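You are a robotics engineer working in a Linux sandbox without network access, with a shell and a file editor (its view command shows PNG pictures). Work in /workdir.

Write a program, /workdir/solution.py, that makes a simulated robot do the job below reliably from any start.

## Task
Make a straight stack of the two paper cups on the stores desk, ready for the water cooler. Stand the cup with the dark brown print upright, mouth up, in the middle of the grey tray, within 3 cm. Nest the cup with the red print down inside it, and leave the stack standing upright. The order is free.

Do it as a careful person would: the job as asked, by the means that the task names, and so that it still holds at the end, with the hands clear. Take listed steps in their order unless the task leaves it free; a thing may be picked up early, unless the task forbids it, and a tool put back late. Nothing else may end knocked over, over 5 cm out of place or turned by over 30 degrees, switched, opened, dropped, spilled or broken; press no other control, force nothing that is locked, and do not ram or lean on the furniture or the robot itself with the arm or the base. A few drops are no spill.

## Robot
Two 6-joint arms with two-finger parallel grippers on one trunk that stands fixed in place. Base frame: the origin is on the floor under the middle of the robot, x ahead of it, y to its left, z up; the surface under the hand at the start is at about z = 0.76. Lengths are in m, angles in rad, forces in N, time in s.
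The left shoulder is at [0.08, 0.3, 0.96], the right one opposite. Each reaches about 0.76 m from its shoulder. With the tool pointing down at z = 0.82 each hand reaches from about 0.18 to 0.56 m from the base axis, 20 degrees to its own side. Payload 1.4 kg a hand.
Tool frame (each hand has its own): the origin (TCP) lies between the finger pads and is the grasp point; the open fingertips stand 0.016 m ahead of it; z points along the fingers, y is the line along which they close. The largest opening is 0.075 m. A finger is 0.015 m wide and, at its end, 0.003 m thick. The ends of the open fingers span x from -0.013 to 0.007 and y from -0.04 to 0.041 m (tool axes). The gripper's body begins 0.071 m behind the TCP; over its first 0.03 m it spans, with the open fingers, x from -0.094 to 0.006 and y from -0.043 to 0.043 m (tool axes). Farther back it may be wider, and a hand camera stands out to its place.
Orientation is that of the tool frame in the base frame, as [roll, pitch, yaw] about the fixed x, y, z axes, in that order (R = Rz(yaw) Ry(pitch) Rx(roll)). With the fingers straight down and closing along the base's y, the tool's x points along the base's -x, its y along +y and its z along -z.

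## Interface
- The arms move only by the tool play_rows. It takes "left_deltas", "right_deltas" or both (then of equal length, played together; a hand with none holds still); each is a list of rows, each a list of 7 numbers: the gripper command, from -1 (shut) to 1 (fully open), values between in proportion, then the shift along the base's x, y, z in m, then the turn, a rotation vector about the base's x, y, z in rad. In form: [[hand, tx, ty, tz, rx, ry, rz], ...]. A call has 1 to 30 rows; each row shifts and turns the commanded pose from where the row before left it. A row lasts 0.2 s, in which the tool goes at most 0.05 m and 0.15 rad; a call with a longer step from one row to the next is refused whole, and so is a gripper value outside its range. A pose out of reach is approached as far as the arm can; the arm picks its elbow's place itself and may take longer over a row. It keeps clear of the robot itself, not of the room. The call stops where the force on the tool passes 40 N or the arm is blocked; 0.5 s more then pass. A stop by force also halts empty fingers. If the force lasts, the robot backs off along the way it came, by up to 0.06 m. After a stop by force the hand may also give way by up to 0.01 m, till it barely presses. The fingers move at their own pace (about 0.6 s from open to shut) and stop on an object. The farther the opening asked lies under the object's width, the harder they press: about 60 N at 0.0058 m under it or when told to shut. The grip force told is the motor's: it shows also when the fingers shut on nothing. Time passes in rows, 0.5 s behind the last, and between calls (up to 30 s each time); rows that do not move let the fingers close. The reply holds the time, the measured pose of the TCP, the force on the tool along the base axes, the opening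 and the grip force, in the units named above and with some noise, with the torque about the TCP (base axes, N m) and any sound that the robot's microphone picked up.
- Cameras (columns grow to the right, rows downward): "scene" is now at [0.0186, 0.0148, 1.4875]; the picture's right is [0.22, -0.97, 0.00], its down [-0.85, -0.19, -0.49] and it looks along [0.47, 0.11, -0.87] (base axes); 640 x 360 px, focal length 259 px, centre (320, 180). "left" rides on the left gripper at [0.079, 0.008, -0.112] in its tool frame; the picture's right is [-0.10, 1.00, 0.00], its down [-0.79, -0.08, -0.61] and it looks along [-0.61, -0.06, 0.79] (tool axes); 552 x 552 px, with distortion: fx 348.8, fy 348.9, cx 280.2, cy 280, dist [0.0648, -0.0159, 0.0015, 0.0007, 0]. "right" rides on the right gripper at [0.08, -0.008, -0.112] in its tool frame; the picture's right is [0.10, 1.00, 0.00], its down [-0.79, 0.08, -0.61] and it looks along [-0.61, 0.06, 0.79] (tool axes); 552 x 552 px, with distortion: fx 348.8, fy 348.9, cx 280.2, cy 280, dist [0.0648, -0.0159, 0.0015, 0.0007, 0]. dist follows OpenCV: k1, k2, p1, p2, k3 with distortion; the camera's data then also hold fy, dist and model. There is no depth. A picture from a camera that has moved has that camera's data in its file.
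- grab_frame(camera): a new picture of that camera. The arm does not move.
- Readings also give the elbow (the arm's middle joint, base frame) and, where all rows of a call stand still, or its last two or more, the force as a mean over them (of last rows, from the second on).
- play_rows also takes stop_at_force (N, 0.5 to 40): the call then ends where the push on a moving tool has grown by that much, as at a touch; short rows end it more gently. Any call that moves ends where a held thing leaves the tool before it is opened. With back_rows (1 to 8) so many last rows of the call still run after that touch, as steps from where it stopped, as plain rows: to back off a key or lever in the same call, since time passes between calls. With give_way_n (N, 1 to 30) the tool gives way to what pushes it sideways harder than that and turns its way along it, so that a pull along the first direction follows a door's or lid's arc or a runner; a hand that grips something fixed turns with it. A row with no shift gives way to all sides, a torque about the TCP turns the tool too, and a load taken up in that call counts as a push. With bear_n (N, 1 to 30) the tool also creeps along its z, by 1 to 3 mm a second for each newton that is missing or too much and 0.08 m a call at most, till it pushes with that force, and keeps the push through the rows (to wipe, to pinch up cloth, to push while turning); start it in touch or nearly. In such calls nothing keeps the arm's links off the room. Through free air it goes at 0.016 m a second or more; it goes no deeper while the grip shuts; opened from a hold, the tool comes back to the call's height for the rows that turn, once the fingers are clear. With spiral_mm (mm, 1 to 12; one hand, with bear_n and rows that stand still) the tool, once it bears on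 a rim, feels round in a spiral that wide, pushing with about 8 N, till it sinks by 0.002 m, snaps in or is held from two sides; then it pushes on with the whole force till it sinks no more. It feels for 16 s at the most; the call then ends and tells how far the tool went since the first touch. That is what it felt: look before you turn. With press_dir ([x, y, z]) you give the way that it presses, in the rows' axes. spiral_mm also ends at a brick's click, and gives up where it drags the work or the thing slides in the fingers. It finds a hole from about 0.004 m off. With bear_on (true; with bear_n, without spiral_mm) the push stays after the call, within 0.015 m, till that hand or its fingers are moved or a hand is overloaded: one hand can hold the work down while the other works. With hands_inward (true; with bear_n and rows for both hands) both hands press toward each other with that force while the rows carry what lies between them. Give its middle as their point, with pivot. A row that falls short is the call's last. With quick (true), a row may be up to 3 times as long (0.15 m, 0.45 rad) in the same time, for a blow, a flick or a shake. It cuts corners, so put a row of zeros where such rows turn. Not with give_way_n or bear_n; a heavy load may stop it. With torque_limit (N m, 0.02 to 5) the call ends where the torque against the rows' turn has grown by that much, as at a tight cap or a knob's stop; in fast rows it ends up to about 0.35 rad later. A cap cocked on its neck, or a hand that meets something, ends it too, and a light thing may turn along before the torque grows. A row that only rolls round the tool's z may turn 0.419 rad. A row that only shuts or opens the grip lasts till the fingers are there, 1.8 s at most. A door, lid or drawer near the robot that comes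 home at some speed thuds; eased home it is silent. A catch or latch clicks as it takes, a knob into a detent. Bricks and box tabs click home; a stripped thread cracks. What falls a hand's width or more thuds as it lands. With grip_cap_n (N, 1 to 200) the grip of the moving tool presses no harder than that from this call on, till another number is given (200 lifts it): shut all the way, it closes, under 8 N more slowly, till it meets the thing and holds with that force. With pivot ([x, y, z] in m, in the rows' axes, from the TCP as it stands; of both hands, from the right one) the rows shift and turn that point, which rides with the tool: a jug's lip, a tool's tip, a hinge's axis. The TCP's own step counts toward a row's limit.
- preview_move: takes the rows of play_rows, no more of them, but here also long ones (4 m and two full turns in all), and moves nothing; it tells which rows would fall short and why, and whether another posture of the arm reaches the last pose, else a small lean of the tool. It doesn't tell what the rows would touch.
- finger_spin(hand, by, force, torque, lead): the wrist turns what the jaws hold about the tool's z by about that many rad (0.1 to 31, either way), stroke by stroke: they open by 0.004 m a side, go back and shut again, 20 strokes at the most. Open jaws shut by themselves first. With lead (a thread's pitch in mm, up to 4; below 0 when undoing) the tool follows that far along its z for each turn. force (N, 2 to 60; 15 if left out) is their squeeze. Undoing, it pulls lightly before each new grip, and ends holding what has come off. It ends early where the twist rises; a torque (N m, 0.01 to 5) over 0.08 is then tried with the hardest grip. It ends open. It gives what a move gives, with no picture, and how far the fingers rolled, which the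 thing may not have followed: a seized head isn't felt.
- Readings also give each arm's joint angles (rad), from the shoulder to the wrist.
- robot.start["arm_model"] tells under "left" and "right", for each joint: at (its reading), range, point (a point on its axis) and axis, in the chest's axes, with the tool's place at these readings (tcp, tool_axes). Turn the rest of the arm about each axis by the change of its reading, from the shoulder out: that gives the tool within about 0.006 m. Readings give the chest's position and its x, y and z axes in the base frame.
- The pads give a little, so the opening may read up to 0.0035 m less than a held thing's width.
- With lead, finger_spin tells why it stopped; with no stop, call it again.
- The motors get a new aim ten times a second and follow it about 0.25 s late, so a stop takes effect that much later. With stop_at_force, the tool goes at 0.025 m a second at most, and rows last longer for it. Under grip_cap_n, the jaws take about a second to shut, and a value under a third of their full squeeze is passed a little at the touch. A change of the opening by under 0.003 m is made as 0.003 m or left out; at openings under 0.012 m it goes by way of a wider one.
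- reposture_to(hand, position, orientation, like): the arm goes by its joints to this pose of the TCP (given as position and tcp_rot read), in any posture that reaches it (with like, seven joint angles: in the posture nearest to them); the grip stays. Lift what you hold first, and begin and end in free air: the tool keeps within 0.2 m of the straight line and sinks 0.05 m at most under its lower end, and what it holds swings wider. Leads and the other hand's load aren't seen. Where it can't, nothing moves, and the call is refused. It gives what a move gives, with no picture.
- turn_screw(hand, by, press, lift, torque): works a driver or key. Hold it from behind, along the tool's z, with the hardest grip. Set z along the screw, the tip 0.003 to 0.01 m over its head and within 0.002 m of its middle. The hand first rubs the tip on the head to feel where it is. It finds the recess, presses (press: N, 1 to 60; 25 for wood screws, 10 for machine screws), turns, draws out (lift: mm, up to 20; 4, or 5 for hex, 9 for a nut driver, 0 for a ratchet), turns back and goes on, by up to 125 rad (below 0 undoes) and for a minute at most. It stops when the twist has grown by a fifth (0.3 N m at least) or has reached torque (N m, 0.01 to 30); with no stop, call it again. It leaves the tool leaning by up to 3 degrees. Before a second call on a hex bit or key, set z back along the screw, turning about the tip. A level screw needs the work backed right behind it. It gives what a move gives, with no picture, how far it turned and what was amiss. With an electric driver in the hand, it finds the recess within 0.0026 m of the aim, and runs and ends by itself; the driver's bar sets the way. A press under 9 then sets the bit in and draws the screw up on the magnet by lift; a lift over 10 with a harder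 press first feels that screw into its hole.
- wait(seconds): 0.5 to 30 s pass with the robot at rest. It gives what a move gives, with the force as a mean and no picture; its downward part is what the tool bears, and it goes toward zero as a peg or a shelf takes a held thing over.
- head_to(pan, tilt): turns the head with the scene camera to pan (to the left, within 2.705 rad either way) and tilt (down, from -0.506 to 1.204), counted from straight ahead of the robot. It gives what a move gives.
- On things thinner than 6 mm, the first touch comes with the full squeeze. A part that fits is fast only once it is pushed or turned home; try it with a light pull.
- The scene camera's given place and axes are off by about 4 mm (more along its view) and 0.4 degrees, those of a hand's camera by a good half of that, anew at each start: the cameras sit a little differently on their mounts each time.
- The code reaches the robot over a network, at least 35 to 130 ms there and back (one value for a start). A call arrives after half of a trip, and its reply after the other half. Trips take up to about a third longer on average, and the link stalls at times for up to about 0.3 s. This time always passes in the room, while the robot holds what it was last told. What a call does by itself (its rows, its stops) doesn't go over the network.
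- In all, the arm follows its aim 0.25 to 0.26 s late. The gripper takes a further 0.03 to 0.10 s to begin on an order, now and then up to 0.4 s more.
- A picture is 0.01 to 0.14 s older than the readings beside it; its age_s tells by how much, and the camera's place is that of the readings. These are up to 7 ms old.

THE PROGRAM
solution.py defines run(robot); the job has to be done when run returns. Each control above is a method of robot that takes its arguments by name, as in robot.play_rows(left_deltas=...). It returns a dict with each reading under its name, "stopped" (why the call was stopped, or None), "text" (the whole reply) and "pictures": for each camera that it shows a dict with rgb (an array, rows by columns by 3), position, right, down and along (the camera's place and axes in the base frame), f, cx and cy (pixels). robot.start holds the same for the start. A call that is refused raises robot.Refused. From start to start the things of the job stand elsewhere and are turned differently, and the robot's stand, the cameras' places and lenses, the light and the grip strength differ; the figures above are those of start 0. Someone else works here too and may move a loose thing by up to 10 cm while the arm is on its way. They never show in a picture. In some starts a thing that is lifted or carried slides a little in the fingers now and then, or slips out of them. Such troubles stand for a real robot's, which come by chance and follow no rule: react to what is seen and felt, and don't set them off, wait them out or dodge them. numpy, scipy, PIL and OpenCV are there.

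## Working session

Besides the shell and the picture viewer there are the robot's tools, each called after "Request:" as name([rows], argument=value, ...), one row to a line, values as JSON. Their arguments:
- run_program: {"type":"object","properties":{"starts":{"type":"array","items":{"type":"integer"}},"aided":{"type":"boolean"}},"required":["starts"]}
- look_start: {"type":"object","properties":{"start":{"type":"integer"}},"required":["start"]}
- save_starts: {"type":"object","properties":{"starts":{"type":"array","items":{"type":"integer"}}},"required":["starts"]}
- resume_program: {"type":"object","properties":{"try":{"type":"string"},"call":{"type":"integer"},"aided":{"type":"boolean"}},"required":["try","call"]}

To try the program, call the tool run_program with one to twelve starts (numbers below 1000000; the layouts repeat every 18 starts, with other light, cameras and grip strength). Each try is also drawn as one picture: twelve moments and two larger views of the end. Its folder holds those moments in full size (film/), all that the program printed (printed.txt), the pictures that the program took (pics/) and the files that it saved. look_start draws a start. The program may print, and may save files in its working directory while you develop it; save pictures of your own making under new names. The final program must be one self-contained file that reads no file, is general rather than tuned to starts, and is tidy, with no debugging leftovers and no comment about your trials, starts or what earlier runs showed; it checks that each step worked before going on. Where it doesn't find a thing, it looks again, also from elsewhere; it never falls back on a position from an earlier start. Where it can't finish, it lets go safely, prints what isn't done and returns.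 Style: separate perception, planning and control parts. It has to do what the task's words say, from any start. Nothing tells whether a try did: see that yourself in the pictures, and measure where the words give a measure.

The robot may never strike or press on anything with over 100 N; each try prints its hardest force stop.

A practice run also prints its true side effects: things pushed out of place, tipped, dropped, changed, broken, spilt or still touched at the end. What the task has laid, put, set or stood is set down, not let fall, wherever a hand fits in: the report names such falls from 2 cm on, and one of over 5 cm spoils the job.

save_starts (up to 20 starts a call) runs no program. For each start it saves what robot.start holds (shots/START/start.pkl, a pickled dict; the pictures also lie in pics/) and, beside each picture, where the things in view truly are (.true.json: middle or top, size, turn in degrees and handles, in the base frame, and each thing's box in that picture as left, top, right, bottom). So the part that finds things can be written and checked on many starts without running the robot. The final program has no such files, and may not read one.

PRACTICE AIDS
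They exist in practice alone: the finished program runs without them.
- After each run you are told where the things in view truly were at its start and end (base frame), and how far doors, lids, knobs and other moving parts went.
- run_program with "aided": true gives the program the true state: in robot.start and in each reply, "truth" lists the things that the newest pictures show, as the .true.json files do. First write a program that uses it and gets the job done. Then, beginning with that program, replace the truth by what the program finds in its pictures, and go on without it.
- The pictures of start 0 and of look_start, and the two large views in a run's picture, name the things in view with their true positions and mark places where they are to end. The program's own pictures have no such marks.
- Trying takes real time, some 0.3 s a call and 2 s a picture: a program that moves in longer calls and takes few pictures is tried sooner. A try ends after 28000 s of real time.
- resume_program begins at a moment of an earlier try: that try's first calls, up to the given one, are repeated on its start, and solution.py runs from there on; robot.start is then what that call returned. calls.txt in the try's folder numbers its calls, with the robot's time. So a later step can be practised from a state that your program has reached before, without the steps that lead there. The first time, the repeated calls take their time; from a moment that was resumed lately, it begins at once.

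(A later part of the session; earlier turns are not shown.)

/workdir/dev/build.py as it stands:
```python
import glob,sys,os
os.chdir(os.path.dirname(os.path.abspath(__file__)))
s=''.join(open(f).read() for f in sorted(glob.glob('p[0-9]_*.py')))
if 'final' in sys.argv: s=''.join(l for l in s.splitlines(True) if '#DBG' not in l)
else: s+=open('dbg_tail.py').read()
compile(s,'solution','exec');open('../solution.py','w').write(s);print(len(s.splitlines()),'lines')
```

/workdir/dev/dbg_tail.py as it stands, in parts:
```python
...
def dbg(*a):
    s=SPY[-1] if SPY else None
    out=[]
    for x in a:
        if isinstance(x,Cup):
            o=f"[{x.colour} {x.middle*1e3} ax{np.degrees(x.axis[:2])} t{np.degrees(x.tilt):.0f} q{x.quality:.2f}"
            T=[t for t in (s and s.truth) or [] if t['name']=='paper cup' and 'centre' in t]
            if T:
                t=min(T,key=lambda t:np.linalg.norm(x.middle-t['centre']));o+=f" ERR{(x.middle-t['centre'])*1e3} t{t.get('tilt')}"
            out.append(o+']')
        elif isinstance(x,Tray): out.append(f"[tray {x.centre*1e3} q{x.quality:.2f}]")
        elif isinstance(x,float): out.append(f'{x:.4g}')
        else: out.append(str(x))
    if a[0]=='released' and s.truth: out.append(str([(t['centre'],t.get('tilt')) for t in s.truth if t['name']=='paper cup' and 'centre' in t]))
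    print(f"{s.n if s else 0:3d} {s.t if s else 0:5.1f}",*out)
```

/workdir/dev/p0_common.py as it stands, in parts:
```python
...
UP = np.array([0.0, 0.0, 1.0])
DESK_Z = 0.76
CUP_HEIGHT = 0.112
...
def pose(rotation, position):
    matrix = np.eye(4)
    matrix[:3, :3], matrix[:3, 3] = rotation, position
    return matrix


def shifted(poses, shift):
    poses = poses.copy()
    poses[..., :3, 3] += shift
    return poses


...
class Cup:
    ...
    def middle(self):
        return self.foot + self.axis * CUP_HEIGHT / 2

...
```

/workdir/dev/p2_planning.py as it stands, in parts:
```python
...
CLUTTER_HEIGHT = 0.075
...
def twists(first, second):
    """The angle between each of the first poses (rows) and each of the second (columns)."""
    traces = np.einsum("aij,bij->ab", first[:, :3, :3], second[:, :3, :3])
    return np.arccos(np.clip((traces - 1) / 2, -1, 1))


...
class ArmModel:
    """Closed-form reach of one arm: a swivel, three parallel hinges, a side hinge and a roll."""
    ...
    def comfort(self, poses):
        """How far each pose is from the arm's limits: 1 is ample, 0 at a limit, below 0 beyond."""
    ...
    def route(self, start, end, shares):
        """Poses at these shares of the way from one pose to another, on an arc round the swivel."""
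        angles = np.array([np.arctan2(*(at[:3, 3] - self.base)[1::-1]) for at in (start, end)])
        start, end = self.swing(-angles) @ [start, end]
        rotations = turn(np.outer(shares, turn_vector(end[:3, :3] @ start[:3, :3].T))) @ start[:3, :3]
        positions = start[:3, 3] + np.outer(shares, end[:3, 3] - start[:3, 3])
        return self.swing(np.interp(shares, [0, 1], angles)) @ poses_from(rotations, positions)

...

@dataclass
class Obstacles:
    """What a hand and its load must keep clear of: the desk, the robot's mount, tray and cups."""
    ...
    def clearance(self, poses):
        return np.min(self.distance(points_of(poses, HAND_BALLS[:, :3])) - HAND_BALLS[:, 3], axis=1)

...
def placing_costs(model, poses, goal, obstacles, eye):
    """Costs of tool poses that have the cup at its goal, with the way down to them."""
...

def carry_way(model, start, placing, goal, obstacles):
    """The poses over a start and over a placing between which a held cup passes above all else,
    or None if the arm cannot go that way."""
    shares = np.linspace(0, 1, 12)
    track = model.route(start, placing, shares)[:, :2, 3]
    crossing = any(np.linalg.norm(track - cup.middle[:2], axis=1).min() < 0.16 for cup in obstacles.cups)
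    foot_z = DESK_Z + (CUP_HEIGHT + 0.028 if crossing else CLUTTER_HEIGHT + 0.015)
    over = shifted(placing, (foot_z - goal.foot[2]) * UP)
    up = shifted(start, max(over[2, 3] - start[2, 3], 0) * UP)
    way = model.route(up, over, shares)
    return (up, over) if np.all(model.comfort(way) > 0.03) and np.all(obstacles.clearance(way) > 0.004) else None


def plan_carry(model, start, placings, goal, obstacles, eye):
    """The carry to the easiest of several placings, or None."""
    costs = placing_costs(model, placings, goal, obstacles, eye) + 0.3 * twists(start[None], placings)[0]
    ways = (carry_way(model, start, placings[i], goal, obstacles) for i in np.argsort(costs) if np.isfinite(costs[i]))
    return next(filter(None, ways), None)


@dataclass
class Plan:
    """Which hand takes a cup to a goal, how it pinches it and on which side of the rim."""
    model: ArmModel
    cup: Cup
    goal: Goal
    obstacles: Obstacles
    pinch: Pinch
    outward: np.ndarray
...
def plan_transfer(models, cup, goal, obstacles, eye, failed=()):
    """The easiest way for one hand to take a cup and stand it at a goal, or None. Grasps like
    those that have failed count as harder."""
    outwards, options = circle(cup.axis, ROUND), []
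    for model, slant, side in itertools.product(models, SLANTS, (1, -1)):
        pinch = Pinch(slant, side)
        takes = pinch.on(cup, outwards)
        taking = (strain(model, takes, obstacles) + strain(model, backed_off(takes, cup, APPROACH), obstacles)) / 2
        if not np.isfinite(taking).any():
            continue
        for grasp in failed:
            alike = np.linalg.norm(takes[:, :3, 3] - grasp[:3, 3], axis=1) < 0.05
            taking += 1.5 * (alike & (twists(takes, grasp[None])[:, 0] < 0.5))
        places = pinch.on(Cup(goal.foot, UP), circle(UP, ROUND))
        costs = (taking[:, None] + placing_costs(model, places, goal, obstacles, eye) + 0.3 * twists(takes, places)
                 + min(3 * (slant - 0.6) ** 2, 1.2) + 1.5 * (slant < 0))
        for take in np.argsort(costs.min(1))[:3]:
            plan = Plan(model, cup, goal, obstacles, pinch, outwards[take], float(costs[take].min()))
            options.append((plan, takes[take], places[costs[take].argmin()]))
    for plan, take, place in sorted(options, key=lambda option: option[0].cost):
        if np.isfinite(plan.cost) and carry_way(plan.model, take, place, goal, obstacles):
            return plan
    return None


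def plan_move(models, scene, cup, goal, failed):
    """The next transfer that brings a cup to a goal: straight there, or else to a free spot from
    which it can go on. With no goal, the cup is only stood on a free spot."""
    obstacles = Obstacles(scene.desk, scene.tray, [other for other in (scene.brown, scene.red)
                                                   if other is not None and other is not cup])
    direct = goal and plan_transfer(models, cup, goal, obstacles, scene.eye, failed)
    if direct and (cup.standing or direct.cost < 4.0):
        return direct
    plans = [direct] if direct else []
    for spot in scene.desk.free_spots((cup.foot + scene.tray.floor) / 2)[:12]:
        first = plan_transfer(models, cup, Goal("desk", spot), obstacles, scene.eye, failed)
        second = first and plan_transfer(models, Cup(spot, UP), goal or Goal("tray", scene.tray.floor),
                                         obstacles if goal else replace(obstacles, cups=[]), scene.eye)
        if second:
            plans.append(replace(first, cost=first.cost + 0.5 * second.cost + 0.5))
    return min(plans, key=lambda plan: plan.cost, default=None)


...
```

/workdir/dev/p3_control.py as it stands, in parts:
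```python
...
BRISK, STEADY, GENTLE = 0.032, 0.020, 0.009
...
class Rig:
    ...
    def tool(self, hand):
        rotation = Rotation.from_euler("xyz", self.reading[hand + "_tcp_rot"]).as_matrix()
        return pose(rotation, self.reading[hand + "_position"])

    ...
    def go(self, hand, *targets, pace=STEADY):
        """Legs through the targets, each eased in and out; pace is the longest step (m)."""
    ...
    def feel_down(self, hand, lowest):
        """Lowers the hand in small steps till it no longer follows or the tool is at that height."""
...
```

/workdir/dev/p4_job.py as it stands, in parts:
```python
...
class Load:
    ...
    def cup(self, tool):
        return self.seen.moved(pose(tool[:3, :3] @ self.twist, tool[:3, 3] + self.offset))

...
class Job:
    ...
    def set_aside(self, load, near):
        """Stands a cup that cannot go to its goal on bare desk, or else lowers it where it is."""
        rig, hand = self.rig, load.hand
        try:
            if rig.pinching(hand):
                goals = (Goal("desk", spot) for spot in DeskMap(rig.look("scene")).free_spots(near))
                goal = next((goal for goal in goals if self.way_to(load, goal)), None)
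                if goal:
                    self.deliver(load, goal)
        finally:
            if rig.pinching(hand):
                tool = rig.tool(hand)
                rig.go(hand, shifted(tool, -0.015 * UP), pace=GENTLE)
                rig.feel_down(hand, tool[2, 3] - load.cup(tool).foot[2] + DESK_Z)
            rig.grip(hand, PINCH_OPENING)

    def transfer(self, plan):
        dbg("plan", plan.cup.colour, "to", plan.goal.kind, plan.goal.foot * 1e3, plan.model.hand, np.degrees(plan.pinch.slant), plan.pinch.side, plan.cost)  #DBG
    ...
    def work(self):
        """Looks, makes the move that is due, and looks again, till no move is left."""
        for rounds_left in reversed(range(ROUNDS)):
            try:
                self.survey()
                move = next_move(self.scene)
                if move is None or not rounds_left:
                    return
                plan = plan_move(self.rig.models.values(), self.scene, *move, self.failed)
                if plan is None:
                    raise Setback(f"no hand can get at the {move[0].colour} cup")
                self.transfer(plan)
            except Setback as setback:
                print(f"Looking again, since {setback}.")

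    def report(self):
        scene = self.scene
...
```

```bash
cd /workdir/dev; cat > /tmp/t12.py <<'E'
import sys;sys.path.insert(0,'/workdir/dev')
from lib import *
log=pickle.load(open('/workdir/runs/006_start12/log.pkl','rb'))
st=pickle.load(open('/workdir/shots/12/start.pkl','rb'))
m=ArmModel(st,'left')
for n,name,k,r in log:
    if 36<=n<=46 and 'left_position' in r:
        T=pose(Rotation.from_euler('xyz',r['left_tcp_rot']).as_matrix(),r['left_position'])
        print(n,name,T[:3,3],r['left_joint angles'],m.comfort(np.array([shifted(T,h*UP) for h in (0,.03,.06,.1,.14)])))
print(m.ranges)
E
OMP_NUM_THREADS=1 python3 /tmp/t12.py; cat t_plan.py
```

```text
36 play_rows [0.5325 0.0859 0.9864] [0.442, 0.531, 0.0, 1.22, 0.737, 1.705, 0.318] [ 1.      0.7293  0.4302  0.0023 -0.4545]
37 play_rows [ 0.4801 -0.0754  0.9154] [0.749, 0.703, 0.0, 1.244, 0.499, 1.733, 0.377] [ 1.      0.8692  0.6446  0.3075 -0.0677]
39 play_rows [ 0.4944 -0.0612  0.8902] [0.707, 0.777, 0.0, 1.196, 0.531, 1.712, 0.365] [ 0.9611  0.7853  0.5822  0.2723 -0.0778]
41 play_rows [ 0.5063 -0.0644  0.8623] [0.691, 0.85, 0.0, 1.178, 0.469, 1.686, 0.351] [0.9285 0.7834 0.6095 0.3363 0.0199]
43 play_rows [ 0.5082 -0.066   0.8621] [0.691, 0.857, 0.0, 1.168, 0.469, 1.686, 0.351] [0.9064 0.7624 0.5897 0.3181 0.0032]
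45 play_rows [ 0.5108 -0.0685  0.8607] [0.691, 0.86, 0.0, 1.176, 0.438, 1.684, 0.351] [0.9314 0.7908 0.6213 0.3535 0.042 ]
46 play_rows [ 0.5099 -0.0677  0.8583] [0.691, 0.862, 0.0, 1.18, 0.438, 1.686, 0.351] [0.9359 0.797  0.6292 0.3633 0.0537]
[[-2.5831  3.0194]
 [-1.5359  2.0595]
 [ 0.      0.    ]
 [ 0.0349  3.0543]
 [-1.5359  1.5359]
 [ 0.0349  3.1067]
 [-2.0595  2.0595]]
from lib import *
from multiprocessing import Pool
from collections import Counter
def setup(k):
    d=f'../shots/{k}';s=pickle.load(open(d+'/start.pkl','rb'));t=json.load(open(d+'/pics/000_scene.true.json'))['things']
    runs=sorted(glob.glob(f'../runs/*_start{k}/pics/005_scene.png'))
    v=load_view(runs[-1]) if runs else View(s['pictures']['scene'])
    return [ArmModel(s,h) for h in HANDS],read_scene(v)
def show(p): return 'NONE' if p is None else f"{p.goal.kind} {p.model.hand} s{np.degrees(p.pinch.slant):.0f} side{p.pinch.side} up{p.outward[2]:.1f} c{p.cost:.2f}"
def lying(k):
    models,sc=setup(k);rng=np.random.default_rng(k);out=[]
    red0=sc.red;sc.brown=Cup(sc.tray.floor,UP,'brown')
    n=0
    while n<12:
        p=red0.foot+(sc.tray.floor-red0.foot)*rng.uniform(0,1)+rng.normal(0,0.04,3);a=rng.uniform(0,2*np.pi)
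        ax=unit([np.cos(a),np.sin(a),0.131]);p[2]=DESK_Z+resting_height(ax);c=Cup(p-ax*0.056,ax,'red')
        if min(sc.tray.edge_distance(c.foot)-0.025,sc.tray.edge_distance(c.mouth)-0.02,sc.tray.edge_distance(c.middle)-0.04)<0: continue
        n+=1;sc.red=c;t0=time.time();pl=plan_move(models,sc,*next_move(sc),[])
        out.append(f"{k} lying at {p[:2].round(2)} mouth->{np.degrees(a):.0f} {time.time()-t0:.1f}s {show(pl)}")
    return out
if __name__=='__main__':
    if sys.argv[1]=='stand':
        for k in list(range(8))+[62]+list(range(9,18)):
            models,sc=setup(k)
            if sc.missing(): print(k,sc.missing());continue
            t0=time.time();a=plan_move(models,sc,*next_move(sc),[]);sc.brown=Cup(sc.tray.floor,UP,'brown');b=plan_move(models,sc,*next_move(sc),[])
            print(k,f'{time.time()-t0:.1f}s',show(a),'|',show(b))
    else:
        for o in Pool().map(lying,[1,2,3,4,10,13]): print('\n'.join(o))
```

```bash
cd /workdir/dev; python3 - <<'E'
s=open('p2_planning.py').read()
old=s[s.index('def carry_way('):s.index('@dataclass\nclass Plan:')]
new='''def carry_way(model, start, placing, goal, obstacles):
    """The cost of carrying a cup from a start to a placing, and the poses over these two between
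    which it passes above all else."""
    shares = np.linspace(0, 1, 12)
    track = model.route(start, placing, shares)[:, :2, 3]
    crossing = any(np.linalg.norm(track - cup.middle[:2], axis=1).min() < 0.16 for cup in obstacles.cups)
    foot_z = DESK_Z + (CUP_HEIGHT + 0.028 if crossing else CLUTTER_HEIGHT + 0.015)
    over = shifted(placing, (foot_z - goal.foot[2]) * UP)
    up = shifted(start, max(over[2, 3] - start[2, 3], 0) * UP)
    way = model.route(up, over, shares)
    comfort = model.comfort(way).min()
    possible = comfort > -0.15 and obstacles.clearance(way).min() > 0.004
    return 3 * (1 - comfort) ** 2 if possible else np.inf, (up, over)


def plan_carry(model, start, placings, goal, obstacles, eye):
    """The way to the easiest of several placings, or None."""
    costs = placing_costs(model, placings, goal, obstacles, eye) + 0.3 * twists(start[None], placings)[0]
    least, best = np.inf, None
    for cost, placing in zip(costs, placings):
        if cost < least:
            extra, way = carry_way(model, start, placing, goal, obstacles)
            if cost + extra < least:
                least, best = cost + extra, way
    return best


'''
s=s.replace(old,new)
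old=s[s.index('    for plan, take, place in sorted(options'):s.index('def plan_move(')]
new='''    least, best = np.inf, None
    for plan, take, place in sorted(options, key=lambda option: option[0].cost):
        if plan.cost < least:
            plan.cost += carry_way(plan.model, take, place, goal, obstacles)[0]
            if plan.cost < least:
                least, best = plan.cost, plan
    return best


'''
s=s.replace(old,new)
open('p2_planning.py','w').write(s)
s=open('p4_job.py').read()
old='''                tool = rig.tool(hand)
                rig.go(hand, shifted(tool, -0.015 * UP), pace=GENTLE)
                rig.feel_down(hand, tool[2, 3] - load.cup(tool).foot[2] + DESK_Z)
'''
new='''                tool = rig.tool(hand)
                height = load.cup(tool).foot[2] - DESK_Z
                if height > 0.02:
                    rig.go(hand, shifted(tool, -0.015 * UP), pace=GENTLE)
                    rig.feel_down(hand, tool[2, 3] - height)
'''
assert old in s
s=s.replace(old,new)
open('p4_job.py','w').write(s)
E
OMP_NUM_THREADS=1 python3 t_plan.py stand; python3 build.py
```

```text
0 0.3s tray left s35 side1 up0.0 c0.17 | cup right s40 side-1 up0.0 c0.22
1 0.3s tray left s35 side1 up0.0 c0.17 | cup right s35 side-1 up0.0 c0.24
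2 0.3s tray left s65 side1 up0.0 c1.74 | cup right s70 side-1 up0.0 c1.76
3 0.3s tray left s55 side1 up0.0 c0.89 | cup right s55 side-1 up0.0 c0.76
4 0.3s tray left s60 side1 up0.0 c1.09 | cup right s50 side-1 up-0.0 c0.54
5 0.3s tray left s35 side1 up0.0 c0.00 | cup left s35 side1 up0.0 c0.08
6 0.4s tray left s35 side1 up0.0 c0.09 | cup left s55 side1 up0.0 c0.94
7 0.3s tray left s50 side1 up0.0 c0.43 | cup right s50 side-1 up0.0 c0.50
62 0.3s tray left s40 side1 up0.0 c0.20 | cup right s30 side-1 up0.0 c0.10
9 0.4s tray left s35 side1 up0.0 c0.17 | cup left s45 side1 up0.0 c0.19
10 0.3s tray right s40 side-1 up0.0 c0.11 | cup right s40 side1 up0.0 c0.26
11 0.3s tray left s40 side1 up0.0 c0.14 | cup right s65 side-1 up0.0 c1.30
12 0.3s tray left s35 side1 up0.0 c0.08 | cup right s50 side-1 up0.0 c0.47
13 0.3s tray right s40 side-1 up0.0 c0.21 | cup right s35 side-1 up-0.0 c0.17
14 0.3s tray left s35 side1 up0.0 c0.17 | cup left s40 side1 up0.0 c0.11
15 0.4s tray left s35 side1 up0.0 c0.17 | cup right s40 side-1 up0.0 c0.25
16 0.3s tray left s35 side1 up0.0 c0.08 | cup left s35 side1 up0.0 c0.11
17 0.3s tray left s35 side1 up0.0 c0.17 | cup right s40 side-1 up0.0 c0.28
1332 lines
```

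```bash
cd /workdir/dev; python3 - <<'E'
s=open('dbg_tail.py').read()
s=s.replace('''    print(f"{s.n if s else 0:3d} {s.t if s else 0:5.1f}",*out)''','''    with open('dbg.txt','a') as f: print(f"{s.n if s else 0:3d} {s.t if s else 0:5.1f}",*out,file=f)''')
open('dbg_tail.py','w').write(s)
s=open('p4_job.py').read()
s=s.replace('''                print(f"Looking again, since {setback}.")
''','''                print(f"Looking again, since {setback}.")
                dbg("SETBACK", setback)  #DBG
''')
open('p4_job.py','w').write(s)
E
python3 build.py
```

```text
1333 lines
```

Request:
run_program(starts=[100,101,102,103,104,105,106,107,108,109,110,111], aided=true)

```text
start 100: the program ran to its end; ended at 91 s after 65 calls; force stops 0; side effects: none; picture: runs/007_start100/film.png
truly, at the start (base frame, m): paper cup middle [0.486, 0.016, 0.816], turned -62.0 degrees; count parts tray top [0.46, -0.289, 0.764], turned 115.0 degrees; paper cup middle [0.268, -0.404, 0.816], turned 95.0 degrees; parts tray middle [0.46, -0.289, 0.785], turned 115.0 degrees; pen middle [0.396, -0.537, 0.765], turned -115.0 degrees; stores desk cards drawer middle [0.503, -0.062, 0.647], slid to 0.0 (shut 0.0, open 0.288); received stamp middle [0.739, -0.202, 0.795], turned -135.0 degrees; count sheet middle [0.131, -0.555, 0.76], its own corners [[0.091, -0.433, 0.76], [0.002, -0.551, 0.76], [0.17, -0.677, 0.76], [0.259, -0.559, 0.761]], 100% lying open; ink pad middle [0.661, -0.025, 0.766], turned -135.0 degrees
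truly, at the end (base frame, m): paper cup middle [0.455, -0.286, 0.82], turned -82.0 degrees; paper cup middle [0.455, -0.286, 0.848], turned 124.0 degrees; count sheet middle [0.131, -0.555, 0.76], its own corners [[0.091, -0.433, 0.76], [0.002, -0.551, 0.76], [0.17, -0.677, 0.76], [0.259, -0.559, 0.761]], 100% lying open; marker pen middle [0.276, -0.742, 0.769], turned -145.0 degrees; pen middle [0.396, -0.537, 0.765], turned -115.0 degrees; right safety gear cupboard door middle [0.358, 0.906, 0.92], turned to 0.0 degrees (shut 0.0, open 105.0); clipboard middle [-0.06, -0.788, 0.769], turned -145.0 degrees
truly, parts that move: stores desk cards drawer slides from 0 (shut) to 288 (open) mm: 0 at the start, 0 to 0 on the way, 0 at the end; right safety gear cupboard door turns from 0 (shut) to 105 (open) degrees: 0 at the start, 0 to 0 on the way, 0 at the end; stores desk pens drawer slides from 0 (shut) to 288 (open) mm: 0 at the start, 0 to 0 on the way, 0 at the end
Done: the stack stands 5 mm from the middle of the tray, the red rim 30 mm above the brown one.

start 101: the program ran to its end; ended at 101 s after 64 calls; force stops 0; side effects: none; picture: runs/007_start101/film.png
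truly, at the start (base frame, m): paper cup middle [0.285, 0.185, 0.816], turned -70.0 degrees; count parts tray top [0.537, 0.126, 0.764], turned 177.0 degrees; paper cup middle [0.518, -0.177, 0.816], turned -154.0 degrees; count sheet middle [0.485, -0.35, 0.76], its own corners [[0.371, -0.291, 0.76], [0.391, -0.438, 0.76], [0.599, -0.409, 0.76], [0.579, -0.262, 0.761]], 100% lying open; ink pad middle [0.485, 0.4, 0.766], turned -90.0 degrees; stores desk cards drawer middle [0.399, 0.262, 0.647], slid to 0.0 (shut 0.0, open 0.288); parts tray middle [0.537, 0.126, 0.785], turned 177.0 degrees; stores desk pens drawer middle [0.399, -0.458, 0.647], slid to 0.0 (shut 0.0, open 0.288); received stamp middle [0.665, 0.33, 0.795], turned -90.0 degrees; pen middle [0.641, -0.15, 0.765], turned -70.0 degrees; marker pen middle [0.701, -0.38, 0.769], turned -100.0 degrees; clipboard middle [0.515, -0.65, 0.769], turned -100.0 degrees
truly, at the end (base frame, m): paper cup middle [0.539, 0.128, 0.82], turned -59.0 degrees; count parts tray top [0.537, 0.126, 0.764], turned 177.0 degrees; paper cup middle [0.539, 0.128, 0.848], turned -141.0 degrees; paper cup top [0.539, 0.128, 0.769], turned -59.0 degrees; ink pad middle [0.485, 0.4, 0.766], turned -90.0 degrees; clipboard middle [0.515, -0.65, 0.769], turned -100.0 degrees; stores desk pens drawer middle [0.399, -0.458, 0.647], slid to 0.0 (shut 0.0, open 0.288); count sheet middle [0.485, -0.35, 0.76], its own corners [[0.371, -0.291, 0.76], [0.391, -0.438, 0.76], [0.599, -0.409, 0.76], [0.579, -0.262, 0.761]], 100% lying open
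truly, parts that move: stores desk cards drawer slides from 0 (shut) to 288 (open) mm: 0 at the start, 0 to 0 on the way, 0 at the end; stores desk pens drawer slides from 0 (shut) to 288 (open) mm: 0 at the start, 0 to 0 on the way, 0 at the end
Done: the stack stands 4 mm from the middle of the tray, the red rim 28 mm above the brown one.

start 102: the program ran to its end; ended at 98 s after 70 calls; force stops 0; side effects: none; picture: runs/007_start102/film.png
truly, at the start (base frame, m): paper cup middle [0.514, 0.269, 0.816], turned 57.0 degrees; count parts tray top [0.532, 0.046, 0.764], turned 13.0 degrees; paper cup middle [0.486, -0.113, 0.816], turned -162.0 degrees; count sheet middle [0.485, -0.35, 0.76], its own corners [[0.371, -0.291, 0.76], [0.391, -0.438, 0.76], [0.599, -0.409, 0.76], [0.579, -0.262, 0.761]], 100% lying open; ink pad middle [0.485, 0.4, 0.766], turned -90.0 degrees; stores desk cards drawer middle [0.399, 0.262, 0.647], slid to 0.0 (shut 0.0, open 0.288); stores desk pens drawer middle [0.399, -0.458, 0.647], slid to 0.0 (shut 0.0, open 0.288); received stamp middle [0.665, 0.33, 0.795], turned -90.0 degrees; parts tray middle [0.532, 0.046, 0.785], turned 13.0 degrees; pen middle [0.733, -0.15, 0.765], turned -70.0 degrees; clipboard middle [0.515, -0.65, 0.769], turned -100.0 degrees; marker pen middle [0.793, -0.38, 0.769], turned -100.0 degrees
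truly, at the end (base frame, m): paper cup middle [0.532, 0.049, 0.82], turned 62.0 degrees; count parts tray top [0.532, 0.046, 0.764], turned 13.0 degrees; paper cup middle [0.532, 0.049, 0.848], turned -169.0 degrees; paper cup top [0.532, 0.049, 0.769], turned 62.0 degrees; clipboard middle [0.515, -0.65, 0.769], turned -100.0 degrees; ink pad middle [0.485, 0.4, 0.766], turned -90.0 degrees; stores desk pens drawer middle [0.399, -0.458, 0.647], slid to 0.0 (shut 0.0, open 0.288)
truly, parts that move: stores desk cards drawer slides from 0 (shut) to 288 (open) mm: 0 at the start, 0 to 0 on the way, 0 at the end; stores desk pens drawer slides from 0 (shut) to 288 (open) mm: 0 at the start, 0 to 0 on the way, 0 at the end
Done: the stack stands 4 mm from the middle of the tray, the red rim 28 mm above the brown one.

start 103: the program ran to its end; ended at 108 s after 74 calls; force stops 0; side effects: none; picture: runs/007_start103/film.png
truly, at the start (base frame, m): paper cup middle [0.528, -0.031, 0.816], turned 73.0 degrees; count parts tray top [0.426, -0.271, 0.764], turned -16.0 degrees; paper cup middle [0.335, -0.529, 0.816], turned 92.0 degrees; parts tray middle [0.426, -0.271, 0.785], turned -16.0 degrees; pen middle [0.484, -0.584, 0.765], turned -115.0 degrees; stores desk cards drawer middle [0.538, -0.097, 0.647], slid to 0.0 (shut 0.0, open 0.288); received stamp middle [0.774, -0.237, 0.795], turned -135.0 degrees; count sheet middle [0.166, -0.59, 0.76], its own corners [[0.127, -0.468, 0.76], [0.038, -0.586, 0.76], [0.206, -0.713, 0.76], [0.295, -0.595, 0.761]], 100% lying open; ink pad middle [0.697, -0.06, 0.766], turned -135.0 degrees
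truly, at the end (base frame, m): paper cup middle [0.426, -0.268, 0.82], turned 61.0 degrees; paper cup middle [0.425, -0.268, 0.848], turned 86.0 degrees; count sheet middle [0.166, -0.59, 0.76], its own corners [[0.127, -0.468, 0.76], [0.038, -0.586, 0.76], [0.206, -0.713, 0.76], [0.295, -0.595, 0.761]], 100% lying open; marker pen middle [0.363, -0.789, 0.769], turned -145.0 degrees; pen middle [0.484, -0.584, 0.765], turned -115.0 degrees; right safety gear cupboard door middle [0.393, 0.871, 0.92], turned to 0.0 degrees (shut 0.0, open 105.0); clipboard middle [-0.025, -0.824, 0.769], turned -145.0 degrees; parts tray middle [0.426, -0.271, 0.785], turned -16.0 degrees
truly, parts that move: stores desk cards drawer slides from 0 (shut) to 288 (open) mm: 0 at the start, 0 to 0 on the way, 0 at the end; right safety gear cupboard door turns from 0 (shut) to 105 (open) degrees: 0 at the start, 0 to 0 on the way, 0 at the end; stores desk pens drawer slides from 0 (shut) to 288 (open) mm: 0 at the start, 0 to 0 on the way, 0 at the end
Looking again, since the cup is not where it was.
Done: the stack stands 3 mm from the middle of the tray, the red rim 26 mm above the brown one.

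start 104: the program ran to its end; ended at 96 s after 64 calls; force stops 0; side effects: none; picture: runs/007_start104/film.png
truly, at the start (base frame, m): paper cup middle [0.576, 0.274, 0.816], turned -91.0 degrees; count parts tray top [0.429, 0.179, 0.764], turned -91.0 degrees; paper cup middle [0.446, -0.039, 0.816], turned -119.0 degrees; paper cup top [0.576, 0.274, 0.765], turned -91.0 degrees; count sheet middle [0.485, -0.35, 0.76], its own corners [[0.371, -0.291, 0.76], [0.391, -0.438, 0.76], [0.599, -0.409, 0.76], [0.579, -0.262, 0.761]], 100% lying open; parts tray middle [0.429, 0.179, 0.785], turned -91.0 degrees; ink pad middle [0.485, 0.4, 0.766], turned -90.0 degrees; stores desk cards drawer middle [0.399, 0.262, 0.647], slid to 0.0 (shut 0.0, open 0.288); stores desk pens drawer middle [0.399, -0.458, 0.647], slid to 0.0 (shut 0.0, open 0.288); received stamp middle [0.665, 0.33, 0.795], turned -90.0 degrees; marker pen middle [0.765, -0.297, 0.769], turned -100.0 degrees; clipboard middle [0.515, -0.65, 0.769], turned -100.0 degrees; pen middle [0.705, -0.067, 0.765], turned -70.0 degrees
truly, at the end (base frame, m): paper cup middle [0.433, 0.179, 0.82], turned -90.0 degrees; paper cup middle [0.433, 0.179, 0.848], turned -119.0 degrees; ink pad middle [0.485, 0.4, 0.766], turned -90.0 degrees; clipboard middle [0.515, -0.65, 0.769], turned -100.0 degrees; stores desk pens drawer middle [0.399, -0.458, 0.647], slid to 0.0 (shut 0.0, open 0.288); count sheet middle [0.485, -0.35, 0.76], its own corners [[0.371, -0.291, 0.76], [0.391, -0.438, 0.76], [0.599, -0.409, 0.76], [0.579, -0.262, 0.761]], 100% lying open
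truly, parts that move: stores desk cards drawer slides from 0 (shut) to 288 (open) mm: 0 at the start, 0 to 0 on the way, 0 at the end; stores desk pens drawer slides from 0 (shut) to 288 (open) mm: 0 at the start, 0 to 0 on the way, 0 at the end
Done: the stack stands 6 mm from the middle of the tray, the red rim 28 mm above the brown one.

start 105: the program ran to its end; ended at 100 s after 68 calls; force stops 0; side effects: none; picture: runs/007_start105/film.png
truly, at the start (base frame, m): paper cup middle [0.352, 0.185, 0.816], turned -166.0 degrees; count parts tray top [0.343, 0.014, 0.764], turned -7.0 degrees; paper cup middle [0.294, -0.201, 0.816], turned -66.0 degrees; count sheet middle [0.435, -0.35, 0.76], its own corners [[0.321, -0.291, 0.76], [0.341, -0.438, 0.76], [0.549, -0.409, 0.76], [0.529, -0.262, 0.761]], 100% lying open; ink pad middle [0.435, 0.4, 0.766], turned -90.0 degrees; received stamp middle [0.615, 0.33, 0.795], turned -90.0 degrees; pen middle [0.582, -0.15, 0.765], turned -70.0 degrees; marker pen middle [0.642, -0.38, 0.769], turned -100.0 degrees; parts tray middle [0.343, 0.014, 0.785], turned -7.0 degrees; clipboard middle [0.465, -0.65, 0.769], turned -100.0 degrees
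truly, at the end (base frame, m): paper cup middle [0.345, 0.014, 0.82], turned -176.0 degrees; count parts tray top [0.343, 0.014, 0.764], turned -7.0 degrees; paper cup middle [0.346, 0.014, 0.849], turned -74.0 degrees; paper cup top [0.345, 0.014, 0.769], turned -176.0 degrees; ink pad middle [0.435, 0.4, 0.766], turned -90.0 degrees; clipboard middle [0.465, -0.65, 0.769], turned -100.0 degrees; count sheet middle [0.435, -0.35, 0.76], its own corners [[0.321, -0.291, 0.76], [0.341, -0.438, 0.76], [0.549, -0.409, 0.76], [0.529, -0.262, 0.761]], 100% lying open
Looking again, since the cup is not where it was.
Done: the stack stands 3 mm from the middle of the tray, the red rim 28 mm above the brown one.

start 106: the program ran to its end; ended at 101 s after 78 calls; force stops 0; side effects: none; picture: runs/007_start106/film.png
truly, at the start (base frame, m): paper cup middle [0.454, 0.259, 0.816], turned -137.0 degrees; count parts tray top [0.46, 0.055, 0.764], turned 2.0 degrees; paper cup middle [0.384, -0.102, 0.816], turned 120.0 degrees; count sheet middle [0.485, -0.35, 0.76], its own corners [[0.371, -0.291, 0.76], [0.391, -0.438, 0.76], [0.599, -0.409, 0.76], [0.579, -0.262, 0.761]], 100% lying open; ink pad middle [0.485, 0.4, 0.766], turned -90.0 degrees; stores desk cards drawer middle [0.399, 0.262, 0.647], slid to 0.0 (shut 0.0, open 0.288); parts tray middle [0.46, 0.055, 0.785], turned 2.0 degrees; received stamp middle [0.665, 0.33, 0.795], turned -90.0 degrees; stores desk pens drawer middle [0.399, -0.458, 0.647], slid to 0.0 (shut 0.0, open 0.288); clipboard middle [0.515, -0.65, 0.769], turned -100.0 degrees; pen middle [0.751, -0.15, 0.765], turned -70.0 degrees; marker pen middle [0.811, -0.38, 0.769], turned -100.0 degrees
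truly, at the end (base frame, m): paper cup middle [0.458, 0.053, 0.82], turned -127.0 degrees; paper cup middle [0.458, 0.053, 0.849], turned 123.0 degrees; paper cup top [0.458, 0.053, 0.769], turned -127.0 degrees; ink pad middle [0.485, 0.4, 0.766], turned -90.0 degrees; clipboard middle [0.515, -0.65, 0.769], turned -100.0 degrees; stores desk pens drawer middle [0.399, -0.458, 0.647], slid to 0.0 (shut 0.0, open 0.288); count sheet middle [0.485, -0.35, 0.76], its own corners [[0.371, -0.291, 0.76], [0.391, -0.438, 0.76], [0.599, -0.409, 0.76], [0.579, -0.262, 0.761]], 100% lying open
truly, parts that move: stores desk cards drawer slides from 0 (shut) to 288 (open) mm: 0 at the start, 0 to 0 on the way, 0 at the end; stores desk pens drawer slides from 0 (shut) to 288 (open) mm: 0 at the start, 0 to 0 on the way, 0 at the end
Done: the stack stands 2 mm from the middle of the tray, the red rim 30 mm above the brown one.

start 107: the program ran to its end; ended at 112 s after 73 calls; force stops 0; side effects: none; picture: runs/007_start107/film.png
truly, at the start (base frame, m): paper cup middle [0.442, 0.29, 0.816], turned -139.0 degrees; count parts tray top [0.296, 0.05, 0.764], turned 99.0 degrees; paper cup middle [0.455, -0.137, 0.816], turned 2.0 degrees; count sheet middle [0.435, -0.3, 0.76], its own corners [[0.321, -0.241, 0.76], [0.341, -0.388, 0.76], [0.549, -0.359, 0.76], [0.529, -0.212, 0.761]], 100% lying open; ink pad middle [0.435, 0.45, 0.766], turned -90.0 degrees; marker pen middle [0.667, -0.33, 0.769], turned -100.0 degrees; pen middle [0.607, -0.1, 0.765], turned -70.0 degrees; clipboard middle [0.465, -0.6, 0.769], turned -100.0 degrees; parts tray middle [0.296, 0.05, 0.785], turned 99.0 degrees; issued stamp middle [0.615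, 0.5, 0.795], turned -90.0 degrees; received stamp middle [0.615, 0.38, 0.795], turned -90.0 degrees
truly, at the end (base frame, m): paper cup middle [0.299, 0.056, 0.82], turned -149.0 degrees; count parts tray top [0.296, 0.05, 0.764], turned 99.0 degrees; paper cup middle [0.299, 0.056, 0.848], turned 8.0 degrees; paper cup top [0.299, 0.056, 0.769], turned -149.0 degrees; clipboard middle [0.465, -0.6, 0.769], turned -100.0 degrees; ink pad middle [0.435, 0.45, 0.766], turned -90.0 degrees; count sheet middle [0.435, -0.3, 0.76], its own corners [[0.321, -0.241, 0.76], [0.341, -0.388, 0.76], [0.549, -0.359, 0.76], [0.529, -0.212, 0.761]], 100% lying open
Looking again, since the cup is not where it was.
Done: the stack stands 8 mm from the middle of the tray, the red rim 28 mm above the brown one.

start 108: the program ran to its end; ended at 95 s after 64 calls; force stops 0; side effects: none; picture: runs/007_start108/film.png
truly, at the start (base frame, m): paper cup middle [0.371, 0.194, 0.816], turned -123.0 degrees; count parts tray top [0.4, -0.016, 0.764], turned 162.0 degrees; paper cup middle [0.563, -0.193, 0.816], turned 68.0 degrees; count sheet middle [0.485, -0.35, 0.76], its own corners [[0.371, -0.291, 0.76], [0.391, -0.438, 0.76], [0.599, -0.409, 0.76], [0.579, -0.262, 0.761]], 100% lying open; ink pad middle [0.485, 0.4, 0.766], turned -90.0 degrees; stores desk cards drawer middle [0.399, 0.262, 0.647], slid to 0.0 (shut 0.0, open 0.288); stores desk pens drawer middle [0.399, -0.458, 0.647], slid to 0.0 (shut 0.0, open 0.288); received stamp middle [0.665, 0.33, 0.795], turned -90.0 degrees; parts tray middle [0.4, -0.016, 0.785], turned 162.0 degrees; pen middle [0.705, -0.206, 0.765], turned -70.0 degrees; clipboard middle [0.515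, -0.65, 0.769], turned -100.0 degrees; marker pen middle [0.765, -0.436, 0.769], turned -100.0 degrees
truly, at the end (base frame, m): paper cup middle [0.399, -0.009, 0.82], turned -114.0 degrees; count parts tray top [0.4, -0.016, 0.764], turned 162.0 degrees; paper cup middle [0.399, -0.009, 0.848], turned 63.0 degrees; paper cup top [0.399, -0.009, 0.769], turned -114.0 degrees; ink pad middle [0.485, 0.4, 0.766], turned -90.0 degrees; clipboard middle [0.515, -0.65, 0.769], turned -100.0 degrees; stores desk pens drawer middle [0.399, -0.458, 0.647], slid to 0.0 (shut 0.0, open 0.288)
truly, parts that move: stores desk cards drawer slides from 0 (shut) to 288 (open) mm: 0 at the start, 0 to 0 on the way, 0 at the end; stores desk pens drawer slides from 0 (shut) to 288 (open) mm: 0 at the start, 0 to 0 on the way, 0 at the end
Done: the stack stands 6 mm from the middle of the tray, the red rim 28 mm above the brown one.

start 109: the program ran to its end; ended at 88 s after 65 calls; force stops 0; side effects: none; picture: runs/007_start109/film.png
truly, at the start (base frame, m): paper cup middle [0.448, 0.23, 0.816], turned -26.0 degrees; count parts tray top [0.341, 0.026, 0.764], turned 176.0 degrees; paper cup middle [0.381, -0.182, 0.816], turned -110.0 degrees; count sheet middle [0.485, -0.35, 0.76], its own corners [[0.371, -0.291, 0.76], [0.391, -0.438, 0.76], [0.599, -0.409, 0.76], [0.579, -0.262, 0.761]], 100% lying open; ink pad middle [0.485, 0.4, 0.766], turned -90.0 degrees; stores desk cards drawer middle [0.399, 0.262, 0.647], slid to 0.0 (shut 0.0, open 0.288); pen middle [0.589, -0.15, 0.765], turned -70.0 degrees; stores desk pens drawer middle [0.399, -0.458, 0.647], slid to 0.0 (shut 0.0, open 0.288); received stamp middle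 [0.665, 0.33, 0.795], turned -90.0 degrees; marker pen middle [0.649, -0.38, 0.769], turned -100.0 degrees; parts tray middle [0.341, 0.026, 0.785], turned 176.0 degrees; clipboard middle [0.515, -0.65, 0.769], turned -100.0 degrees
truly, at the end (base frame, m): paper cup middle [0.341, 0.023, 0.82], turned -9.0 degrees; count parts tray top [0.341, 0.026, 0.764], turned 176.0 degrees; paper cup middle [0.341, 0.023, 0.849], turned -115.0 degrees; paper cup top [0.341, 0.023, 0.769], turned -9.0 degrees; ink pad middle [0.485, 0.4, 0.766], turned -90.0 degrees; clipboard middle [0.515, -0.65, 0.769], turned -100.0 degrees; stores desk pens drawer middle [0.399, -0.458, 0.647], slid to 0.0 (shut 0.0, open 0.288)
truly, parts that move: stores desk cards drawer slides from 0 (shut) to 288 (open) mm: 0 at the start, 0 to 0 on the way, 0 at the end; stores desk pens drawer slides from 0 (shut) to 288 (open) mm: 0 at the start, 0 to 0 on the way, 0 at the end
Done: the stack stands 3 mm from the middle of the tray, the red rim 26 mm above the brown one.

start 110: the program ran to its end; ended at 98 s after 66 calls; force stops 0; side effects: none; picture: runs/007_start110/film.png
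truly, at the start (base frame, m): paper cup middle [0.508, 0.282, 0.816], turned 68.0 degrees; count parts tray top [0.656, -0.005, 0.764], turned -173.0 degrees; paper cup middle [0.516, -0.254, 0.816], turned -15.0 degrees; paper cup top [0.508, 0.282, 0.765], turned 68.0 degrees; count sheet middle [0.635, -0.4, 0.76], its own corners [[0.521, -0.341, 0.76], [0.541, -0.488, 0.76], [0.749, -0.459, 0.76], [0.729, -0.312, 0.761]], 100% lying open; stores desk pens drawer middle [0.549, -0.508, 0.647], slid to 0.0 (shut 0.0, open 0.288); parts tray middle [0.656, -0.005, 0.785], turned -173.0 degrees; ink pad middle [0.635, 0.35, 0.766], turned -90.0 degrees
truly, at the end (base frame, m): paper cup middle [0.661, -0.006, 0.82], turned 99.0 degrees; count parts tray top [0.656, -0.005, 0.764], turned -173.0 degrees; paper cup middle [0.661, -0.006, 0.848], turned -31.0 degrees
truly, parts that move: stores desk pens drawer slides from 0 (shut) to 288 (open) mm: 0 at the start, 0 to 0 on the way, 0 at the end; stores desk cards drawer slides from 0 (shut) to 288 (open) mm: 0 at the start, 0 to 0 on the way, 0 at the end
Done: the stack stands 6 mm from the middle of the tray, the red rim 28 mm above the brown one.

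start 111: the program ran to its end; ended at 107 s after 71 calls; force stops 0; side effects: none; picture: runs/007_start111/film.png
truly, at the start (base frame, m): paper cup middle [0.699, 0.211, 0.816], turned 54.0 degrees; count parts tray top [0.517, 0.102, 0.764], turned 177.0 degrees; paper cup middle [0.565, -0.169, 0.816], turned -107.0 degrees; paper cup top [0.699, 0.211, 0.765], turned 54.0 degrees; count sheet middle [0.535, -0.35, 0.76], its own corners [[0.421, -0.291, 0.76], [0.441, -0.438, 0.76], [0.649, -0.409, 0.76], [0.629, -0.262, 0.761]], 100% lying open; ink pad middle [0.535, 0.4, 0.766], turned -90.0 degrees; stores desk cards drawer middle [0.449, 0.262, 0.647], slid to 0.0 (shut 0.0, open 0.288); parts tray middle [0.517, 0.102, 0.785], turned 177.0 degrees; stores desk pens drawer middle [0.449, -0.458, 0.647], slid to 0.0 (shut 0.0, open 0.288); received stamp middle [0.715, 0.33, 0.795], turned -90.0 degrees; issued stamp middle [0.715, 0.45, 0.795], turned -90.0 degrees; clipboard middle [0.565, -0.65, 0.769], turned -100.0 degrees
truly, at the end (base frame, m): paper cup middle [0.523, 0.102, 0.82], turned 29.0 degrees; paper cup middle [0.523, 0.102, 0.85], turned -117.0 degrees
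truly, parts that move: stores desk cards drawer slides from 0 (shut) to 288 (open) mm: 0 at the start, 0 to 0 on the way, 0 at the end; stores desk pens drawer slides from 0 (shut) to 288 (open) mm: 0 at the start, 0 to 0 on the way, 0 at the end
Done: the stack stands 7 mm from the middle of the tray, the red rim 30 mm above the brown one.
```

```bash
cd /workdir; cat > dev/t_slide.py <<'E'
import sys,re,glob,os
import numpy as np
for d in sys.argv[1:]:
    f=d+'/dbg.txt' if os.path.exists(d+'/dbg.txt') else d+'/printed.txt'
    out=[];cur=None
    for l in open(f):
        if ' plan ' in l: cur=[l.split('plan ')[1].split()[0]+' '+' '.join(l.split(']')[1].split()[:3])];out.append(cur)
        m=re.search(r'in hand \[(.*?)\] \[(.*?)\] width (\S+) (\S+)',l)
        if m:
            ax=np.array(m[2].split(),float)
            cur.append(f"{float(m[4])*1e3:.0f}/{np.degrees(np.arctan2(-ax[0],-ax[2])):.0f}/{float(m[3])*1e3:.1f}")
        m=re.search(r'released \(not yet\).*ERR\[(.*?)\] t(\d+)',l)
        if m: cur.append('rel t'+m[2])
        m=re.search(r"released \(not yet\).*\] (\S+) (\[\(.*)",l)
        if m: cur.append(str([(round(c[0][2]*1e3),c[1]) for c in eval(m[2])]))
    print(os.path.basename(d),*[' '.join(c) for c in out if len(c)>1],sep=' | ')
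E
python3 dev/t_slide.py runs/006_* runs/007_*
```

```text
006_start11 | brown left 35 1 22/36/4.8 20/35/4.5 22/34/4.5 rel t1 [(821, 1), (816, 0)] | red left 60 1 12/56/4.9 12/56/5.0 12/56/4.9 12/56/4.9 rel t0 [(820, 0), (851, 0)]
006_start12 | brown left 35 1 19/36/4.3 16/34/4.2 16/34/4.2 18/33/4.2 rel t1 [(821, 1), (816, 0)] | red right 50 -1 13/52/4.6 13/52/4.6 13/52/4.6 rel t1 [(820, 1), (849, 1)]
006_start14 | brown left 35 1 18/32/3.6 19/32/3.6 21/31/3.6 rel t0 [(820, 0), (816, 0)] | red left 35 1 23/32/4.7 23/32/4.7 23/32/4.7 23/32/4.7 rel t1 [(820, 1), (849, 1)]
006_start15 | brown left 35 1 19/38/5.0 19/38/5.0 21/37/5.0 rel t0 [(820, 0), (816, 0)] | red right 35 -1 22/37/4.7 22/37/4.7 21/37/4.7 rel t1 [(820, 0), (848, 1)]
006_start16 | brown left 35 1 21/37/4.6 19/38/4.6 21/37/4.6 21/37/4.6 rel t1 [(821, 1), (816, 0)] | red left 35 1 22/36/4.9 22/36/4.9 22/36/4.9 21/36/4.9 rel t0 [(820, 0), (853, 0)]
006_start17 | brown left 35 1 21/36/3.8 18/37/3.8 20/36/3.8 rel t1 [(821, 1), (816, 0)] | red right 35 -1 22/33/4.8 22/33/4.8 22/33/4.8 22/33/4.8 rel t1 [(820, 0), (849, 1)]
006_start22 | brown left 60 1 13/59/5.4 13/59/5.4 13/59/5.4 rel t0 [(822, 0), (816, 0)] | red right 50 -1 12/51/4.8 12/49/4.8 11/47/4.5 rel t2 [(821, 1), (853, 2)]
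006_start5 | brown left 35 1 23/37/4.8 19/37/4.5 21/36/4.5 rel t0 [(820, 0), (816, 0)] | red left 35 1 19/38/5.1 19/38/5.1 19/38/5.1 19/38/5.1 rel t2 [(821, 1), (851, 2)]
006_start6 | brown left 35 1 23/35/4.4 21/36/4.4 23/36/4.4 rel t1 [(821, 1), (816, 0)] | red left 50 1 15/52/5.5 15/52/5.5 16/52/5.5 16/52/5.5 rel t1 [(820, 0), (851, 1)]
006_start62 | brown left 40 1 19/44/4.3 18/44/4.3 19/44/4.3 rel t1 [(821, 1), (816, 0)] | red right 30 -1 21/31/4.3 21/31/4.3 21/31/4.3 21/31/4.3 rel t1 [(821, 1), (848, 1)]
006_start7 | brown left 50 1 14/52/5.2 14/52/5.2 14/52/5.2 14/52/5.2 rel t1 [(821, 1), (816, 0)] | red right 50 -1 16/51/5.5 16/51/5.5 13/50/4.9 14/50/4.9 rel t1 [(820, 0), (848, 1)]
006_start9 | brown left 35 1 21/37/4.0 18/35/4.0 19/35/4.0 rel t1 [(821, 1), (816, 0)] | red left 30 1 27/30/5.0 26/29/4.7 26/28/4.7 25/30/4.7 26/28/4.7 rel t4 [(822, 3), (852, 4)]
007_start100 | brown right 40 -1 19/38/4.8 18/39/4.8 18/40/4.8 18/40/4.8 rel t0 [(822, 0), (816, 0)] | red right 40 1 19/43/5.1 19/43/5.1 18/43/5.1 rel t1 [(820, 1), (849, 1)]
007_start101 | brown left 40 1 19/43/5.1 19/43/5.1 19/43/5.1 rel t0 [(820, 0), (816, 0)] | red right 65 -1 7/66/5.1 7/66/5.1 6/67/5.0 6/66/5.0 rel t1 [(820, 1), (848, 1)]
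007_start102 | brown left 40 1 20/42/4.9 20/42/4.9 20/42/4.9 20/42/4.9 rel t0 [(820, 0), (816, 0)] | red right 55 -1 10/54/3.4 8/52/3.0 7/52/3.0 8/52/3.0 rel t1 [(820, 0), (848, 1)]
007_start103 | brown right 40 -1 14/46/5.1 14/44/4.8 14/44/4.8 14/44/4.8 rel t0 [(823, 0), (816, 0)] | red right 35 -1 21/38/5.3 21/38/5.3 20/38/5.3 21/38/5.3 rel t0 [(820, 0), (848, 0)]
007_start104 | brown left 35 1 18/38/4.8 18/38/4.8 20/37/4.8 rel t1 [(821, 1), (816, 0)] | red left 40 1 16/42/5.0 18/41/5.0 18/41/5.0 rel t1 [(820, 1), (848, 1)]
007_start105 | brown left 35 1 20/36/4.6 20/36/4.6 23/35/4.6 22/35/4.6 rel t1 [(821, 1), (816, 0)] | red right 40 -1 20/40/5.0 18/42/5.0 19/42/5.0 rel t1 [(820, 1), (849, 1)]
007_start106 | brown left 35 1 21/36/4.8 21/35/4.8 21/35/4.8 21/35/4.8 rel t0 [(820, 0), (816, 0)] | red left 40 1 17/43/5.0 17/40/4.8 17/40/4.8 17/40/4.8 17/40/4.8 17/40/4.8 rel t1 [(821, 1), (851, 1)]
007_start107 | brown left 35 1 22/36/4.7 22/36/4.7 22/36/4.7 24/35/4.7 rel t0 [(820, 0), (816, 0)] | red right 40 -1 18/43/5.0 18/43/5.0 17/43/5.0 18/44/5.0 rel t1 [(821, 1), (848, 1)]
007_start108 | brown left 35 1 24/36/5.7 25/36/5.7 25/36/5.7 rel t1 [(821, 1), (816, 0)] | red right 45 -1 18/46/5.3 18/46/5.3 18/46/5.3 18/46/5.3 rel t0 [(820, 0), (848, 0)]
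007_start109 | brown left 35 1 21/38/4.8 20/39/4.8 20/39/4.8 19/39/4.8 rel t1 [(821, 1), (816, 0)] | red right 40 -1 19/42/4.8 19/43/4.8 19/43/4.8 19/43/4.8 rel t1 [(820, 1), (850, 1)]
007_start110 | brown left 65 1 9/66/5.5 9/66/5.5 9/66/5.5 rel t1 [(821, 1), (816, 0)] | red right 70 -1 7/72/5.5 7/72/5.5 7/72/5.5 7/72/5.5 rel t0 [(820, 0), (851, 0)]
007_start111 | brown left 60 1 13/62/5.3 12/62/5.3 12/58/4.9 12/58/4.9 rel t1 [(821, 1), (816, 0)] | red right 60 -1 13/58/5.3 11/53/4.4 11/53/4.4 11/54/4.4 rel t1 [(821, 1), (850, 1)]
```

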